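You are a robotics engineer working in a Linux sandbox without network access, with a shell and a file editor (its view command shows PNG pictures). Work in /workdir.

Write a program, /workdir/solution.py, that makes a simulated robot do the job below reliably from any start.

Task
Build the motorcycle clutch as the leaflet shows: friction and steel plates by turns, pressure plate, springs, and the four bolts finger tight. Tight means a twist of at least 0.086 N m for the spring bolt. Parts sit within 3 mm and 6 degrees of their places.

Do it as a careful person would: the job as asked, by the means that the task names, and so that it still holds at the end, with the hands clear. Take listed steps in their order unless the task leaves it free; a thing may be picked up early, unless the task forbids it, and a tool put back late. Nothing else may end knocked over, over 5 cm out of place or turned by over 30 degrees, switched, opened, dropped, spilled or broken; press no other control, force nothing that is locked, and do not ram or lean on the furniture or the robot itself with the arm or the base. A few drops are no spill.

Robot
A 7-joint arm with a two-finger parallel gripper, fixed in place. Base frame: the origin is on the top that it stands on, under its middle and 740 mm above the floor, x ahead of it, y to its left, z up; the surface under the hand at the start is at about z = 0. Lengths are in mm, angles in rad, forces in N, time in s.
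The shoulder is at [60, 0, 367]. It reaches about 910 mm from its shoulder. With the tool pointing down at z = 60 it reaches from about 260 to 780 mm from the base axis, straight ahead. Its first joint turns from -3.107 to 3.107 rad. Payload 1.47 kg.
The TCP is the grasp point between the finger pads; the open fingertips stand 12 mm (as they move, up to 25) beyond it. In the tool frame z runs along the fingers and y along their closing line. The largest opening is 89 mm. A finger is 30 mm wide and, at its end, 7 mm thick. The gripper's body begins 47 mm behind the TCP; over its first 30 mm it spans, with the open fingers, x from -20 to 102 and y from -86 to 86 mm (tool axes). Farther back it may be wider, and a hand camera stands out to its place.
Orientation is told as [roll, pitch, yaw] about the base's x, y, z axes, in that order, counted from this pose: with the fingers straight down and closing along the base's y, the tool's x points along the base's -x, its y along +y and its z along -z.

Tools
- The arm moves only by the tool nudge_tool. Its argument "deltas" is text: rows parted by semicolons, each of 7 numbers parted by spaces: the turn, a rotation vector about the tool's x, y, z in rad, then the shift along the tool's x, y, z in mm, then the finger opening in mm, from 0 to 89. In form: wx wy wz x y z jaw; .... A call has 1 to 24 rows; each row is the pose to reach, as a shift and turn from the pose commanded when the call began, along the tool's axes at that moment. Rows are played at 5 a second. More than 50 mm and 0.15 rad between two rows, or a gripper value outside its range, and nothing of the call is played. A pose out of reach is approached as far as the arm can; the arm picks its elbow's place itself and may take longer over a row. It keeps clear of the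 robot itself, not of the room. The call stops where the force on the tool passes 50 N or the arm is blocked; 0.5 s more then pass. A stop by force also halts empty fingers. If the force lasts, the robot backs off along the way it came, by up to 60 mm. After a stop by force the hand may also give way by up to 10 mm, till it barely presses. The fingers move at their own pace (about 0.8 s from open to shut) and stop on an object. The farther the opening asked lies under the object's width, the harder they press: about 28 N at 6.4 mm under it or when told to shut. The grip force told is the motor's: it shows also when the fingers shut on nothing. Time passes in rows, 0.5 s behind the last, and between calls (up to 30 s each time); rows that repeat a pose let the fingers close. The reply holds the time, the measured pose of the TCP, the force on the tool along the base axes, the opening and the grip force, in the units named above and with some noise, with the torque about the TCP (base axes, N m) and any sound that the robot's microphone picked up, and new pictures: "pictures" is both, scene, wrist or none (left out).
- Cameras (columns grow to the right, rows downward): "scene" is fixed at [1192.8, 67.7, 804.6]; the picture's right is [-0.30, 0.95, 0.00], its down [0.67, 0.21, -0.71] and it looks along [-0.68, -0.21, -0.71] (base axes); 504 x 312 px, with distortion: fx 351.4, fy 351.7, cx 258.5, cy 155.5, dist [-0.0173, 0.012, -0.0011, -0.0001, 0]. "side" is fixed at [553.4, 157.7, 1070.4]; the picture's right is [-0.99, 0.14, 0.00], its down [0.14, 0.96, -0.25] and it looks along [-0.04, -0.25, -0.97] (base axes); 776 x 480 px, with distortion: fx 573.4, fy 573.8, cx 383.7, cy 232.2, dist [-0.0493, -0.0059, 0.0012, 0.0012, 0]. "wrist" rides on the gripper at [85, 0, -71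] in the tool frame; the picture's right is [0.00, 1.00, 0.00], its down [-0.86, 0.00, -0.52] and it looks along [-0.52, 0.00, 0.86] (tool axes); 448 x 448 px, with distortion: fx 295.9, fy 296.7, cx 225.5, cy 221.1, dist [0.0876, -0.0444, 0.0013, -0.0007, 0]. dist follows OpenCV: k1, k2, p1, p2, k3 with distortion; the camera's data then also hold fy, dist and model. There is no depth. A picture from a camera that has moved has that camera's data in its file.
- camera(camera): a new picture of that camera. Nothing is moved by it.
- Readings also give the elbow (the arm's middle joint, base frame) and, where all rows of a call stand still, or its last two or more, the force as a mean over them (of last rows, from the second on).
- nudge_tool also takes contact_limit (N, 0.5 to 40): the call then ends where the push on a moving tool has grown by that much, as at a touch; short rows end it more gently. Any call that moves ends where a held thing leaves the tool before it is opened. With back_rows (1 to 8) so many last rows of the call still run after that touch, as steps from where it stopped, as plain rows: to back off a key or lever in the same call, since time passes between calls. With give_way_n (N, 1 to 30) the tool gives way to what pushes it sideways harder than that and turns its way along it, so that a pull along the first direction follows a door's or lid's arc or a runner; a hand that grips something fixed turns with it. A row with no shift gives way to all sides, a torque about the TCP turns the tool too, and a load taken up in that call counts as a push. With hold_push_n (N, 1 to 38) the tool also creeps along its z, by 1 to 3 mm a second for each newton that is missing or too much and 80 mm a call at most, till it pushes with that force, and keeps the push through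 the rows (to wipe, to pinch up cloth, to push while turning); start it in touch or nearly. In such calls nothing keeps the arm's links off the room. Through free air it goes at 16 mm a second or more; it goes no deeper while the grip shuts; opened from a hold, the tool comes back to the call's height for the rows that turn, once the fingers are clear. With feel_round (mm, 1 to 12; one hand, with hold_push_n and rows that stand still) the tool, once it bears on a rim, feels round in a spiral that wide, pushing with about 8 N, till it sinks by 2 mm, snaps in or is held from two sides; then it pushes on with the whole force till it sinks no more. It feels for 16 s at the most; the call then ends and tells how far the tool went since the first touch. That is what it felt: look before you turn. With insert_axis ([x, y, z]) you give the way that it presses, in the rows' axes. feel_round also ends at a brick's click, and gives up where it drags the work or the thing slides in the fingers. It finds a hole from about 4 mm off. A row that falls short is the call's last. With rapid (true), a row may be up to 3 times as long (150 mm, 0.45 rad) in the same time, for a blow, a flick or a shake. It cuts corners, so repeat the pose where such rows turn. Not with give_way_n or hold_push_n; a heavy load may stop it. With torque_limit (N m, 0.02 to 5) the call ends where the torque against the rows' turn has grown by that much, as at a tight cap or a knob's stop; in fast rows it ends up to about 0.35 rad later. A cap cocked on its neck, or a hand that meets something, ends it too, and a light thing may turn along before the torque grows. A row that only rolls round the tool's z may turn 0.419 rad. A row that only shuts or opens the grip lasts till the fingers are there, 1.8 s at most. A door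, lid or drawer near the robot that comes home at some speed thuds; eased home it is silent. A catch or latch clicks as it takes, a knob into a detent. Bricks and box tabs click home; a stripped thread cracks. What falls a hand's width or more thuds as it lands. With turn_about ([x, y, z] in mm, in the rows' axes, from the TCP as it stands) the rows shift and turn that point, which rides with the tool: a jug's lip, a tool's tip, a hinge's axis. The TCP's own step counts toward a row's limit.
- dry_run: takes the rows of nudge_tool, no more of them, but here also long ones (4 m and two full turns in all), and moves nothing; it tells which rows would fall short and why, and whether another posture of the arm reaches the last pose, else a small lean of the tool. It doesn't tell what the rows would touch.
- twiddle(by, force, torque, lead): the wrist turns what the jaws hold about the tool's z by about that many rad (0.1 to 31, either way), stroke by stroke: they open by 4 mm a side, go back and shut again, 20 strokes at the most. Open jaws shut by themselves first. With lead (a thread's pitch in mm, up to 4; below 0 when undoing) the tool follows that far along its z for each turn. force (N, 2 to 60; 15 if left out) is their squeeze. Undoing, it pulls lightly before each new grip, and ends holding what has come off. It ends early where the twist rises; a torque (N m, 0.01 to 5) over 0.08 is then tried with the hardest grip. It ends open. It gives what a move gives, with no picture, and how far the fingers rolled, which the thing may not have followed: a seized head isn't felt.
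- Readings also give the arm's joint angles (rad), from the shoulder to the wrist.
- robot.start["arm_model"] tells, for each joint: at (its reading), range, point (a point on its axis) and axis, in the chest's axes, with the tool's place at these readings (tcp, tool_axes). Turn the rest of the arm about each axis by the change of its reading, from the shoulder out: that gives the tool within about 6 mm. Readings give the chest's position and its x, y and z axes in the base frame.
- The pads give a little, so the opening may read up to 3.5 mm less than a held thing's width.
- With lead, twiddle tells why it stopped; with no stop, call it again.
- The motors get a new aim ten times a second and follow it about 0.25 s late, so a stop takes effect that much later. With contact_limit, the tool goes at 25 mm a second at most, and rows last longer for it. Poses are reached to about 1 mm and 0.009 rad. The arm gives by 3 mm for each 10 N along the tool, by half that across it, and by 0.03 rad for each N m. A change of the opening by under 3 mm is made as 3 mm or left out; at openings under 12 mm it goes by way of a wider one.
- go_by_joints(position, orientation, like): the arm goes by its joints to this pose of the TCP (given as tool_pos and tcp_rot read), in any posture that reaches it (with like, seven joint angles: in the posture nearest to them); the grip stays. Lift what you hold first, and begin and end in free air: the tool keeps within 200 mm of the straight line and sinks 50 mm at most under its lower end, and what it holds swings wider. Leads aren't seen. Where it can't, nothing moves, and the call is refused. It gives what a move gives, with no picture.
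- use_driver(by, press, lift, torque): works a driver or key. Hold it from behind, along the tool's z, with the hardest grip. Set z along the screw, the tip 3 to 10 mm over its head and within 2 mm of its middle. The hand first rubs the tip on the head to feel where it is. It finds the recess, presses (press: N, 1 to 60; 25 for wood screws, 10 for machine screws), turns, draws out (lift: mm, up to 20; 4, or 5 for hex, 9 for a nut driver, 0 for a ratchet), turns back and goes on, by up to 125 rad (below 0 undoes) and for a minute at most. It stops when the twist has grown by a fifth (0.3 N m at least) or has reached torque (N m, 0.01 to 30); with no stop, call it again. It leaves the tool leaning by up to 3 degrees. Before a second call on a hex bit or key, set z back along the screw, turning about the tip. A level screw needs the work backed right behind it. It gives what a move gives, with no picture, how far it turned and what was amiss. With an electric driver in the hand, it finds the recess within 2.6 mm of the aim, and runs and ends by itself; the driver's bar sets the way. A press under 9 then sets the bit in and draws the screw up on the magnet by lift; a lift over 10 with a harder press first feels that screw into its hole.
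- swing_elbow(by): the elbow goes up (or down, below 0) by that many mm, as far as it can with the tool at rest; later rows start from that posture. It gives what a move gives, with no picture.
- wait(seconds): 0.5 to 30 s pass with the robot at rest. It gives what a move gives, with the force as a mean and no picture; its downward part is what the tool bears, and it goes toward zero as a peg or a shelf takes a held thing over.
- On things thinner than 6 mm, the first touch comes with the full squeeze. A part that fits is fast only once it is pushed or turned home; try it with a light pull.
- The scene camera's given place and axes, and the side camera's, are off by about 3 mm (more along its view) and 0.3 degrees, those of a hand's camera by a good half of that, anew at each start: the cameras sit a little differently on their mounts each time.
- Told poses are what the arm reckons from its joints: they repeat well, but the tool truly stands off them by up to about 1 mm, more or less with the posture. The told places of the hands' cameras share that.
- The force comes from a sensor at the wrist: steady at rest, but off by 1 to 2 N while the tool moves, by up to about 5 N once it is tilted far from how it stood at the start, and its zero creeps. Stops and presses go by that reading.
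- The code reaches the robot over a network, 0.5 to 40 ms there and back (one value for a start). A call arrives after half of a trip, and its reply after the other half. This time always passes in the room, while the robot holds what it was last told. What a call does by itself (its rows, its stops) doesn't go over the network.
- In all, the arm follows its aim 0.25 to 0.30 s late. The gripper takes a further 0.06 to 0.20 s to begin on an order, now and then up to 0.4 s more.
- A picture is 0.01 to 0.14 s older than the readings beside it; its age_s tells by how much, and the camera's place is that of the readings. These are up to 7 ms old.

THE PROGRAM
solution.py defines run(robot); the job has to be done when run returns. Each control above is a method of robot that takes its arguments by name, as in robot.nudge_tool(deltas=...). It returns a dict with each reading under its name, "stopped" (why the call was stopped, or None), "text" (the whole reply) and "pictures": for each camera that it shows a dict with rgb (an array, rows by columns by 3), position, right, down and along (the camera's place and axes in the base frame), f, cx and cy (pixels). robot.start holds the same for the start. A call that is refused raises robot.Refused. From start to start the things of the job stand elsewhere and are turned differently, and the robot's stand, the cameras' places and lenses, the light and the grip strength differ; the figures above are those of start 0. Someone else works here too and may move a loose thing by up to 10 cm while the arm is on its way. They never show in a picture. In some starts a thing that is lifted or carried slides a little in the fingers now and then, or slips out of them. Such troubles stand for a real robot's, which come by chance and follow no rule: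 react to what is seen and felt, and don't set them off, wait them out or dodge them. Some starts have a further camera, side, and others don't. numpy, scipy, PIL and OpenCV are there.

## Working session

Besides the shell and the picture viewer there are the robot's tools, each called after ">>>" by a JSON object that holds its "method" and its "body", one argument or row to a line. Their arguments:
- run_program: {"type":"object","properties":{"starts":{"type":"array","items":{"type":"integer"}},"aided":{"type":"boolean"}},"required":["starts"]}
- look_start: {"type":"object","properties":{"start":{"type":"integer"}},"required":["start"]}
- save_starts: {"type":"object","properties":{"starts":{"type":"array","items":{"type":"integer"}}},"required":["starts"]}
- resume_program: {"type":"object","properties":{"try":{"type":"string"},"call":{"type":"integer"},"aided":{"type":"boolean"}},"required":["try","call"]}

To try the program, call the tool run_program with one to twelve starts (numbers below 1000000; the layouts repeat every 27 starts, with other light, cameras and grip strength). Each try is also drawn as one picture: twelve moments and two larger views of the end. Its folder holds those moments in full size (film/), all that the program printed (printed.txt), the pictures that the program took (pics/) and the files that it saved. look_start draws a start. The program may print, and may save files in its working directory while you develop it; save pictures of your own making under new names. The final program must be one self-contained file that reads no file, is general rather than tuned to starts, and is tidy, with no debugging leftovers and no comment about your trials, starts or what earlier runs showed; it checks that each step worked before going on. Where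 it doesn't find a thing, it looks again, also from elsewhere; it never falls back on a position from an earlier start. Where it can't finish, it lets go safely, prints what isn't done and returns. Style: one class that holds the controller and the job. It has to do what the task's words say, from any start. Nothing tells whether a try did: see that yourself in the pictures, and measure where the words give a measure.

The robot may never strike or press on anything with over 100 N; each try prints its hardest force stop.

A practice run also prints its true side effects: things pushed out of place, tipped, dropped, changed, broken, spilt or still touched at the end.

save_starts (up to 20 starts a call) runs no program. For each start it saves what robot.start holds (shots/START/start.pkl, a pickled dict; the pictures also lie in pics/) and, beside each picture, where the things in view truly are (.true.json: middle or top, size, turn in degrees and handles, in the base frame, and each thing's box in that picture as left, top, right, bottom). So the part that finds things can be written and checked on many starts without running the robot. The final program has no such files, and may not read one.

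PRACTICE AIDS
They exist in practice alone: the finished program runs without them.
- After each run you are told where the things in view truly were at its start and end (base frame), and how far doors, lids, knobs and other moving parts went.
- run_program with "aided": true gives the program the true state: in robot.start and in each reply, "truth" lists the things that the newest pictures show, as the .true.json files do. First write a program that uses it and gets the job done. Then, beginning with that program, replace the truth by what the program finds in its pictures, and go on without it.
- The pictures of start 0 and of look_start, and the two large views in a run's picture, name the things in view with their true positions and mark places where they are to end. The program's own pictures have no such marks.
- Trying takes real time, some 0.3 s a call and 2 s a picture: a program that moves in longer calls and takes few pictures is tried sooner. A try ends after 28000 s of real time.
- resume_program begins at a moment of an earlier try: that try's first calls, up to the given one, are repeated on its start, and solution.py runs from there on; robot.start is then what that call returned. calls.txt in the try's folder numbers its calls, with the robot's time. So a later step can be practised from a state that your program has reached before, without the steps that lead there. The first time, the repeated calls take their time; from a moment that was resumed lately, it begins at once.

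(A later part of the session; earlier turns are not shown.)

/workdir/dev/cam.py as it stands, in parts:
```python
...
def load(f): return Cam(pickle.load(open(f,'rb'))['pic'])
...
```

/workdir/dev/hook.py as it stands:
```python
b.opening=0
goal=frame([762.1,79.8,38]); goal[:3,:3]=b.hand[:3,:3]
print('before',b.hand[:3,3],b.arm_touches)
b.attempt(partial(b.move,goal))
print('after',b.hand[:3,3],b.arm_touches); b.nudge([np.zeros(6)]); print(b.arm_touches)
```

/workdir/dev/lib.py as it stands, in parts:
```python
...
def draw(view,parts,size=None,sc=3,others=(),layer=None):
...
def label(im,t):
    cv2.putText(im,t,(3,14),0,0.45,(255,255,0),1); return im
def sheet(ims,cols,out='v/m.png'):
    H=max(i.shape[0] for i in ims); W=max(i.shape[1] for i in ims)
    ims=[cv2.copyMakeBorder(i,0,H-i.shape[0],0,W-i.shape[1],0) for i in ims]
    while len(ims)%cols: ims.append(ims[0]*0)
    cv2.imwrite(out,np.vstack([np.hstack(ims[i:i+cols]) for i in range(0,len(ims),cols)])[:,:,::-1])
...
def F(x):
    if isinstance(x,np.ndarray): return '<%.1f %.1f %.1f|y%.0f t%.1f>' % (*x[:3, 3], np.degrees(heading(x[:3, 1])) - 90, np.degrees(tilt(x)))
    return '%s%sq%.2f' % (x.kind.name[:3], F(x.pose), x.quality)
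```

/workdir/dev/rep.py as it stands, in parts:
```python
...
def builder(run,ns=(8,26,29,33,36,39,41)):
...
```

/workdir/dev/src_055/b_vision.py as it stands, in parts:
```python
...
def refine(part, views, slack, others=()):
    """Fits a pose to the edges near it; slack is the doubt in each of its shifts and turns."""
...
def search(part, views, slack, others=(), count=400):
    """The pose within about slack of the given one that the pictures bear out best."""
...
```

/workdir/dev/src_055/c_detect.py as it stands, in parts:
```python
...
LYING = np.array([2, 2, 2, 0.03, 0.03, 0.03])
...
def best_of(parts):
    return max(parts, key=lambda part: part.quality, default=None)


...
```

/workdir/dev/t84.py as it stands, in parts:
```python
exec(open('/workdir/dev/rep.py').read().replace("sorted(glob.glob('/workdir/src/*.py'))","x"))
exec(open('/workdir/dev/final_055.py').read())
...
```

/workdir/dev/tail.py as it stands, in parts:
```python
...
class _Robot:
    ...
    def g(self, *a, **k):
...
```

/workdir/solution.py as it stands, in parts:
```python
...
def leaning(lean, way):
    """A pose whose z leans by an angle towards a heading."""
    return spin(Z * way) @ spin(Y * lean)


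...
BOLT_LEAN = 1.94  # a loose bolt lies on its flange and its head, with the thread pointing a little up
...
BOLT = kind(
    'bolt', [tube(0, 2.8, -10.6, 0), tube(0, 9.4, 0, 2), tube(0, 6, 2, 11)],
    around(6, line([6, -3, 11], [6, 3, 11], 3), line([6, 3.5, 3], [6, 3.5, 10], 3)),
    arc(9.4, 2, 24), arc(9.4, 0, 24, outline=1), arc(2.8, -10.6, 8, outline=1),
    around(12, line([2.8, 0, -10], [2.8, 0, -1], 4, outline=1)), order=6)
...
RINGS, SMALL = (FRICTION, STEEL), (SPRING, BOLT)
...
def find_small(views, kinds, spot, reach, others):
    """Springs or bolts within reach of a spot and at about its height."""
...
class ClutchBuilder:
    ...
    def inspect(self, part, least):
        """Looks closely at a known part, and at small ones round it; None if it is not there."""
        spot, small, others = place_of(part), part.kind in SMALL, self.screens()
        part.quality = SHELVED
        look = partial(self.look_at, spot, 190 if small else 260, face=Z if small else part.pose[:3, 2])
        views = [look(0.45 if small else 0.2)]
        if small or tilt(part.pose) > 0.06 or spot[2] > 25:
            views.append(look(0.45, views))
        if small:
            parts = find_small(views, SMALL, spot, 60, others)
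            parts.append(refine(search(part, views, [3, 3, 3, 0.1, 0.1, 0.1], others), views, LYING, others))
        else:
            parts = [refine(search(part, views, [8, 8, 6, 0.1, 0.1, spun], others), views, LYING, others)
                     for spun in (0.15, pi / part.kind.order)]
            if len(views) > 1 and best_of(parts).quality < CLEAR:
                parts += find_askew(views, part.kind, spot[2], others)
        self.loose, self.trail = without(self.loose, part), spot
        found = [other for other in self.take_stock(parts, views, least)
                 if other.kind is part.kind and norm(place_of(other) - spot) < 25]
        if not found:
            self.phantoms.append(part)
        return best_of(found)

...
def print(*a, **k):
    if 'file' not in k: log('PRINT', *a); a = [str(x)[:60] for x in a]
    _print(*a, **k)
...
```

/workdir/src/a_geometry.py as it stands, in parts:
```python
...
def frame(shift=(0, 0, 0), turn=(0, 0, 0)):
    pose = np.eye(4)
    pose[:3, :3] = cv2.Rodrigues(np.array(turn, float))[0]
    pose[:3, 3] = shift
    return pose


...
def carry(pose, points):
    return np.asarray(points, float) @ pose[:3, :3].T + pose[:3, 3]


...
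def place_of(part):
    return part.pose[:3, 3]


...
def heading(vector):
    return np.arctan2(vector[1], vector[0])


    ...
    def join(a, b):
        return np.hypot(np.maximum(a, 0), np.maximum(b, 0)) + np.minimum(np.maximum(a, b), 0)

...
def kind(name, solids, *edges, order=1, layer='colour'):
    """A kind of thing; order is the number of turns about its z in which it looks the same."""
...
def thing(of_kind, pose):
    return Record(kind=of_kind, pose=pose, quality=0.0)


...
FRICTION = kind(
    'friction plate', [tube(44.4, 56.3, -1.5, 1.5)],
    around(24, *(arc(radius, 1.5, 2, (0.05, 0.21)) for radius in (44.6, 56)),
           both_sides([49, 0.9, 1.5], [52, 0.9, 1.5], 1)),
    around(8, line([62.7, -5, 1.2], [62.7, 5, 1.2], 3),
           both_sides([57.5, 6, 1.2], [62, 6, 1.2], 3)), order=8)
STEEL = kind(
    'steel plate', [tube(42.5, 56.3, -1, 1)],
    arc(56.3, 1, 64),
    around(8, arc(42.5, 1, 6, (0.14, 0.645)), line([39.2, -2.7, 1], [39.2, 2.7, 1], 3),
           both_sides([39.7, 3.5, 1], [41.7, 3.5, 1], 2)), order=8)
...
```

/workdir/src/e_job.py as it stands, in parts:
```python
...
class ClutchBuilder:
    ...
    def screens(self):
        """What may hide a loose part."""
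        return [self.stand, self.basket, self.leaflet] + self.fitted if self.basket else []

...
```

```bash
cd /workdir; rm -f dev/hook.py; cp dev/final_055.py solution.py; python3 - <<'EOF'
import json,glob,numpy as np
for f in sorted(glob.glob('runs/055_start191/pics/*_wrist.json')):
    n=int(f.split('/')[-1].split('_')[0]); d=json.load(open(f))
    if 70<n<330: print(n,np.round(d['position']).astype(int).tolist(),np.round(d['along'],2).tolist(),end=' | ')
EOF
```

```text
72 [575, -195, 210] [-0.38, 0.37, -0.85] | 74 [575, -194, 194] [-0.37, 0.37, -0.85] | 85 [556, -217, 241] [-0.38, 0.21, -0.9] | 87 [499, 36, 270] [-0.22, 0.12, -0.97] | 92 [469, 161, 172] [-0.35, -0.37, -0.86] | 95 [468, 161, 136] [-0.35, -0.37, -0.86] | 107 [468, 162, 127] [-0.35, -0.37, -0.86] | 112 [570, -198, 212] [-0.37, 0.36, -0.86] | 114 [571, -197, 196] [-0.37, 0.36, -0.86] | 125 [556, -217, 243] [-0.37, 0.22, -0.9] | 128 [649, -348, 272] [-0.21, 0.12, -0.97] | 132 [694, -294, 170] [-0.38, -0.37, -0.85] | 135 [694, -293, 135] [-0.38, -0.36, -0.85] | 147 [693, -292, 125] [-0.38, -0.37, -0.85] | 152 [500, -270, 210] [-0.36, 0.38, -0.85] | 154 [501, -268, 194] [-0.37, 0.37, -0.85] | 171 [523, -250, 245] [-0.22, 0.37, -0.9] | 173 [327, -107, 270] [-0.0, 0.24, -0.97] | 178 [365, 43, 170] [-0.42, -0.32, -0.85] | 180 [364, 45, 135] [-0.42, -0.31, -0.85] | 190 [328, 20, 270] [-0.0, -0.24, -0.97] | 195 [406, 8, 170] [-0.55, 0.01, -0.84] | 197 [405, 7, 134] [-0.55, 0.01, -0.84] | 212 [315, 24, 271] [-0.01, -0.24, -0.97] | 217 [443, -59, 158] [-0.54, 0.26, -0.8] | 219 [434, -66, 126] [-0.54, 0.27, -0.8] | 230 [389, -175, 330] [-0.22, 0.37, -0.9] | 232 [389, 86, 330] [-0.22, -0.37, -0.9] | 235 [300, 13, 267] [-0.0, -0.24, -0.97] | 237 [444, -133, 215] [-0.55, 0.32, -0.77] | 242 [366, -99, 177] [-0.17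, 0.44, -0.88] | 244 [369, -98, 144] [-0.16, 0.44, -0.88] | 250 [373, -98, 135] [-0.16, 0.44, -0.88] | 254 [571, -197, 213] [-0.37, 0.36, -0.86] | 256 [572, -196, 197] [-0.37, 0.35, -0.86] | 271 [555, -217, 248] [-0.37, 0.21, -0.9] | 273 [758, -457, 271] [-0.21, 0.12, -0.97] | 277 [724, -325, 172] [-0.35, -0.39, -0.85] | 280 [724, -325, 135] [-0.34, -0.39, -0.85] | 286 [725, -327, 127] [-0.35, -0.38, -0.86] | 291 [577, -191, 212] [-0.39, 0.33, -0.86] | 293 [577, -191, 195] [-0.39, 0.34, -0.86] | 303 [523, -250, 250] [-0.22, 0.37, -0.9] | 305 [366, 112, 272] [-0.12, 0.21, -0.97] | 309 [363, 260, 170] [-0.37, -0.37, -0.85] | 311 [363, 260, 136] [-0.37, -0.36, -0.85] | 318 [363, 260, 126] [-0.37, -0.36, -0.85] | 323 [570, -199, 212] [-0.36, 0.37, -0.86] | 325 [571, -197, 195] [-0.36, 0.37, -0.86] | 
```

```bash
cd /workdir; cat > dev/t86.py <<'EOF'
exec(open('/workdir/dev/rep.py').read())
ims=[label(cv2.resize(cv2.imread(f'runs/055_start191/pics/{n:03d}_wrist.png')[:,:,::-1].copy(),(380,380)),str(n)) for n in (173,178,180,190,195,197,212,219,235,244)]
for r in (185,194):
    f=sorted(glob.glob(f'runs/055_start{r}/film/*.png'))[-1]; ims.append(label(cv2.resize(cv2.imread(f)[:,:,::-1].copy(),(614,380)),str(r)))
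sheet(ims[:10],5); a=cv2.imread('v/m.png'); sheet(ims[10:],2); b=cv2.imread('v/m.png'); b=cv2.copyMakeBorder(b,0,0,0,a.shape[1]-b.shape[1],0); cv2.imwrite('v/m.png',np.vstack([a,b]))
EOF
python3 dev/t86.py
```

```text
(no output)
```

View /workdir/v/m.png

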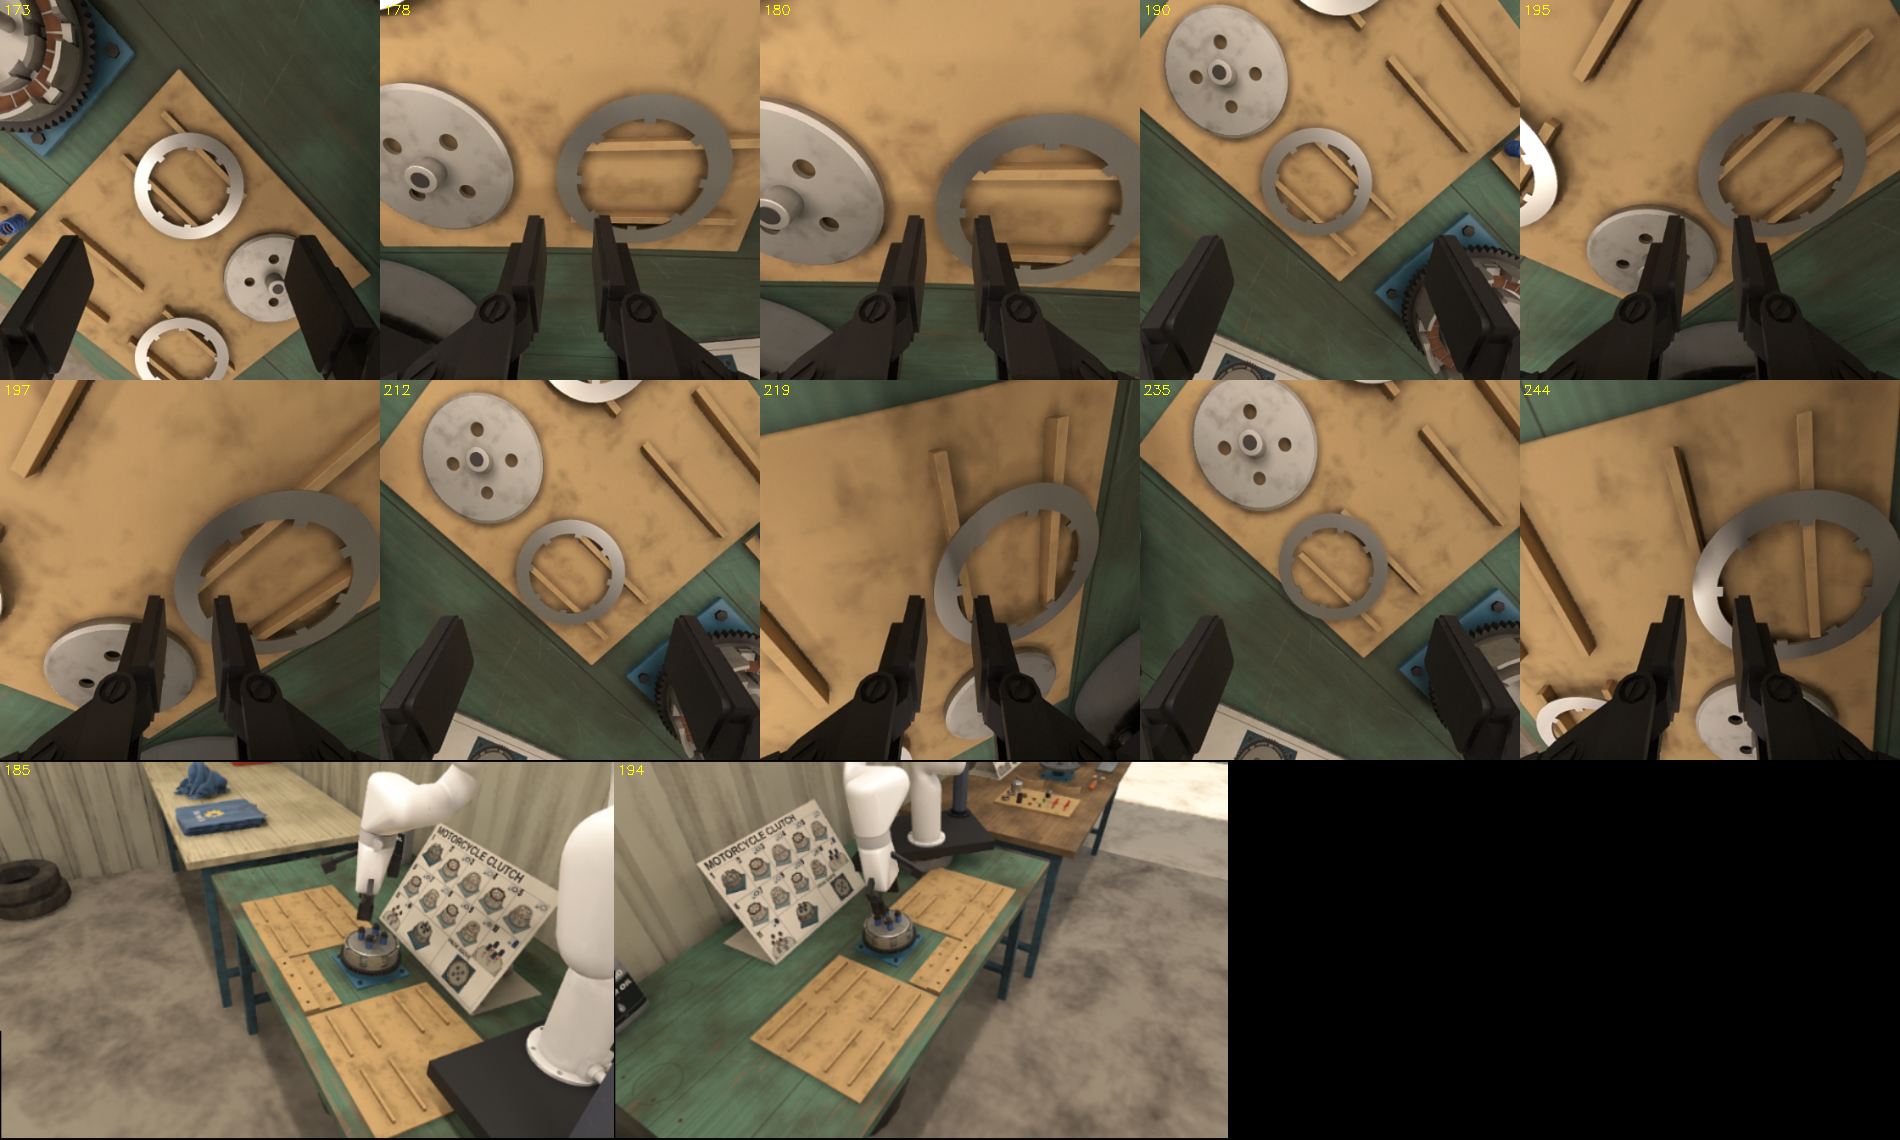

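```bash
cd /workdir; ls runs/055_start191/pics | grep wrist.json | head -14 | tr '\n' ' '; cat > dev/t87.py <<'EOF'
exec(open('/workdir/dev/rep.py').read())
run='055_start191'; ns=[int(f.split('/')[-1][:3]) for f in sorted(glob.glob(f'runs/{run}/pics/*_wrist.json'))]
s=builder(run,[8]+ns[5:11]); print(F(s.basket)); ims=[]
p=thing(STEEL,frame([329,-44,18.5],Z*np.radians(133)))
for n,jaw in ((173,89),(178,23),(180,23),(190,89),(195,23),(197,23),(212,89),(219,23),(235,89),(244,23),(250,17)):
    v=s.pv(n,jaw); g=best_of(refine(search(p,[v],[d,d,1,.1*(n>200),.1*(n>200),pi/8],(),800),[v],[2,2,.5,.03,.03,.03]) for d in (3,8,16)); p=g
    near=refine(search(thing(STEEL,frame([329,-44,18.5],Z*np.radians(133))),[v],[8,8,6,.1,.1,.15]),[v],LYING)
    h=inv(v.hand)@g.pose; tip=carry(inv(g.pose),carry(v.hand,[0,0,25]))
    print(n,F(g),'hand',F(v.hand),'tip in ring: r %.1f angle %.1f z %.1f'%(norm(tip[:2]),(np.degrees(heading(tip))+22.5)%45-22.5,tip[2]))
    ims.append(label(draw(v,[g],240,1.6),str(n)))
sheet(ims,4)
calls=[l.split() for l in open(f'runs/{run}/calls.txt')]
print(' '.join('%s:%s%s'%(c[0],c[1],c[3][0]) for c in calls if 150<int(c[0])<215))
EOF
python3 dev/t87.py
```

```text
000_wrist.json 005_wrist.json 007_wrist.json 008_wrist.json 011_wrist.json 021_wrist.json 025_wrist.json 029_wrist.json 031_wrist.json 034_wrist.json 036_wrist.json 039_wrist.json 041_wrist.json 044_wrist.json bas<477.5 -171.3 -0.1|y-225 t0.0>q0.58
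173 ste<327.7 -43.9 17.9|y-227 t0.1>q0.64 hand <326.4 -46.4 177.5|y-270 t17.2> tip in ring: r 9.9 angle -6.6 z 135.7
178 ste<328.2 -43.2 18.0|y-227 t0.1>q0.61 hand <299.4 -12.2 99.7|y-137 t3.6> tip in ring: r 44.0 angle 0.6 z 56.7
180 ste<328.2 -43.3 18.2|y-227 t0.1>q0.61 hand <297.9 -9.5 64.3|y-137 t3.8> tip in ring: r 47.1 angle -0.7 z 21.1
190 ste<313.4 -37.8 18.1|y-237 t0.4>q0.58 hand <327.6 -40.2 177.5|y-90 t17.3> tip in ring: r 14.0 angle -12.5 z 135.6
195 ste<313.8 -38.2 18.1|y-237 t0.1>q0.60 hand <318.2 11.3 101.9|y-183 t2.3> tip in ring: r 49.2 angle 7.6 z 58.9
197 ste<314.1 -38.5 18.5|y-237 t0.1>q0.62 hand <318.0 9.6 65.7|y-183 t2.3> tip in ring: r 47.8 angle 8.1 z 22.3
212 ste<313.2 -44.0 19.0|y-236 t1.0>q0.57 hand <313.8 -35.4 178.0|y-90 t17.4> tip in ring: r 17.8 angle 14.1 z 134.9
219 ste<314.2 -44.4 18.5|y-236 t0.2>q0.60 hand <365.8 -9.5 60.2|y-236 t20.3> tip in ring: r 53.5 angle 0.1 z 18.4
235 ste<300.5 -49.9 17.8|y-238 t7.4>q0.55 hand <299.7 -47.0 173.8|y-90 t17.2> tip in ring: r 21.3 angle 10.6 z 130.8
244 ste<300.9 -51.1 16.4|y-237 t8.2>q0.62 hand <333.8 -25.8 67.1|y-238 t7.7> tip in ring: r 47.0 angle 0.5 z 20.4
250 ste<297.9 -51.7 16.7|y-244 t11.5>q0.22 hand <337.8 -25.7 59.0|y-237 t7.7> tip in ring: r 51.1 angle 1.3 z 15.7
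151:227.3n 152:228.1n 153:229.5n 154:230.2n 155:232.0n 156:233.9n 157:235.7n 158:237.1n 159:239.2n 160:241.6g 161:242.3n 162:248.7n 163:252.1g 164:253.1n 165:253.8n 166:255.9n 167:256.6n 168:258.0n 169:258.7n 170:259.5n 171:260.2n 172:260.9n 173:261.7n 174:262.4n 175:264.4n 176:266.4n 177:267.7n 178:269.1n 179:271.3n 180:274.6g 181:275.4n 182:296.6n 183:301.2g 184:302.4n 185:303.1n 186:305.1n 187:305.8n 188:307.2n 189:309.3n 190:311.1n 191:312.3n 192:314.1n 193:315.4n 194:317.8n 195:318.5n 196:319.9g 197:320.6n 198:323.5g 199:324.3n 200:329.8g 201:330.5n 202:334.1g 203:334.8n 204:339.1n 205:339.9n 206:341.4g 207:342.7n 208:343.4n 209:345.5n 210:346.2n 211:347.6n 212:349.1n 213:350.6n 214:351.6n
```

```bash
cd /workdir; cat > dev/t88.py <<'EOF'
exec(open('/workdir/dev/rep.py').read())
run='055_start191'; ns=[int(f.split('/')[-1][:3]) for f in sorted(glob.glob(f'runs/{run}/pics/*_wrist.json'))]
s=builder(run,[8]+ns[5:11]); others=s.screens(); g=np.random.default_rng(1)
def fits(part,views):
    parts=[refine(search(part,views,[8,8,6,.1,.1,spun],others),views,LYING,others) for spun in (.15,pi/part.kind.order)]
    a=best_of(parts); b=refine(search(a,views,[1.5,1.5,1.5,.02,.02,pi/part.kind.order],others),views,LYING,others)
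    return a,best_of([a,b])
v=s.pv(190); print(*map(F,fits(thing(STEEL,frame([328.2,-43.3,18],Z*np.radians(133))),[v])))
for n,k,p,yaw in ((190,STEEL,[313.4,-37.8,18],123),(212,STEEL,[313.2,-44,18.5],124),(173,STEEL,[327.7,-43.9,18],133),(87,STEEL,[446,67,18],137),(128,FRICTION,[594,-317,19],135)):
    v=s.pv(n); bad=np.zeros(2,int)
    for i in range(25):
        a=g.uniform(0,6.3); d=g.uniform(0,16)
        r=fits(thing(k,frame(np.add(p,[d*np.cos(a),d*np.sin(a),0]),Z*(np.radians(yaw)+g.uniform(-.39,.39)))),[v])
        bad+=[abs((np.degrees(heading(x.pose[:3,0]))-yaw+22.5)%45-22.5)>2.5 or norm((place_of(x)-p)[:2])>3 for x in r]
    print(n,'wrong of 25: now, with second search',bad)
EOF
python3 dev/t88.py
```

```text
ste<313.5 -37.8 18.1|y-237 t1.2>q0.58 ste<313.5 -37.7 18.5|y-237 t0.6>q0.58
190 wrong of 25: now, with second search [0 0]
212 wrong of 25: now, with second search [1 0]
173 wrong of 25: now, with second search [0 0]
87 wrong of 25: now, with second search [0 0]
128 wrong of 25: now, with second search [1 1]
```

```bash
cd /workdir; cat > /tmp/e.py <<'EOF'
import glob
def rep(a,b):
    hits=[f for f in glob.glob('src/*.py') if a in open(f).read()]
    assert len(hits)==1,(a,hits)
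    s=open(hits[0]).read(); assert s.count(a)==1,a; open(hits[0],'w').write(s.replace(a,b))
rep("""        if small:
            parts = find_small(views, SMALL, spot, 60, others)
            parts.append(refine(search(part, views, [3, 3, 3, 0.1, 0.1, 0.1], others), views, LYING, others))
        else:
            parts = [refine(search(part, views, [8, 8, 6, 0.1, 0.1, spun], others), views, LYING, others)
                     for spun in (0.15, pi / part.kind.order)]
""","""
        def fit(guess, slack):
            return refine(search(guess, views, slack, others), views, LYING, others)

        if small:
            parts = find_small(views, SMALL, spot, 60, others) + [fit(part, [3, 3, 3, 0.1, 0.1, 0.1])]
        else:
            any_spin = pi / part.kind.order
            parts = [fit(part, [8, 8, 6, 0.1, 0.1, spun]) for spun in (0.15, any_spin)]
            parts.append(fit(best_of(parts), [1.5, 1.5, 1.5, 0.02, 0.02, any_spin]))
""")
EOF
python3 /tmp/e.py; cat > dev/t89.py <<'EOF'
exec(open('/workdir/dev/rep.py').read())
run='055_start191'; ns=[int(f.split('/')[-1][:3]) for f in sorted(glob.glob(f'runs/{run}/pics/*_wrist.json'))]
s=builder(run,[8]+ns[5:11]); p=thing(STEEL,frame([328.2,-43.3,18],Z*np.radians(133))); s.loose=[p]
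s.look_at=lambda *a,**k: s.pv(190); print(F(s.inspect(p,.36)))
run='055_start184'; s=builder(run,(8,21,25,29,31,34,36)); p=thing(BOLT,frame([520,249,10])@leaning(BOLT_LEAN,1.5)); s.loose=[p]; it=iter((561,566))
s.look_at=lambda *a,**k: s.pv(next(it)); print(F(s.inspect(p,.31)))
EOF
python3 dev/t89.py; rm -f dev/hook.py; rm -rf dev/src_059; cp -r src dev/src_059; cat src/*.py > solution.py; cp solution.py dev/final_059.py; python3 -m py_compile solution.py && echo ok; awk 'length>120{print FILENAME": "FNR}' solution.py; grep -n "open(\|pickle\|truth\|debug" solution.py; md5sum solution.py
```

```text
ste<313.5 -37.7 18.5|y-237 t0.6>q0.58
bol<519.5 249.7 9.2|y87 t71.8>q0.37
ok
c2c22ead38f3776d00afdc2227f0bebb  solution.py
```

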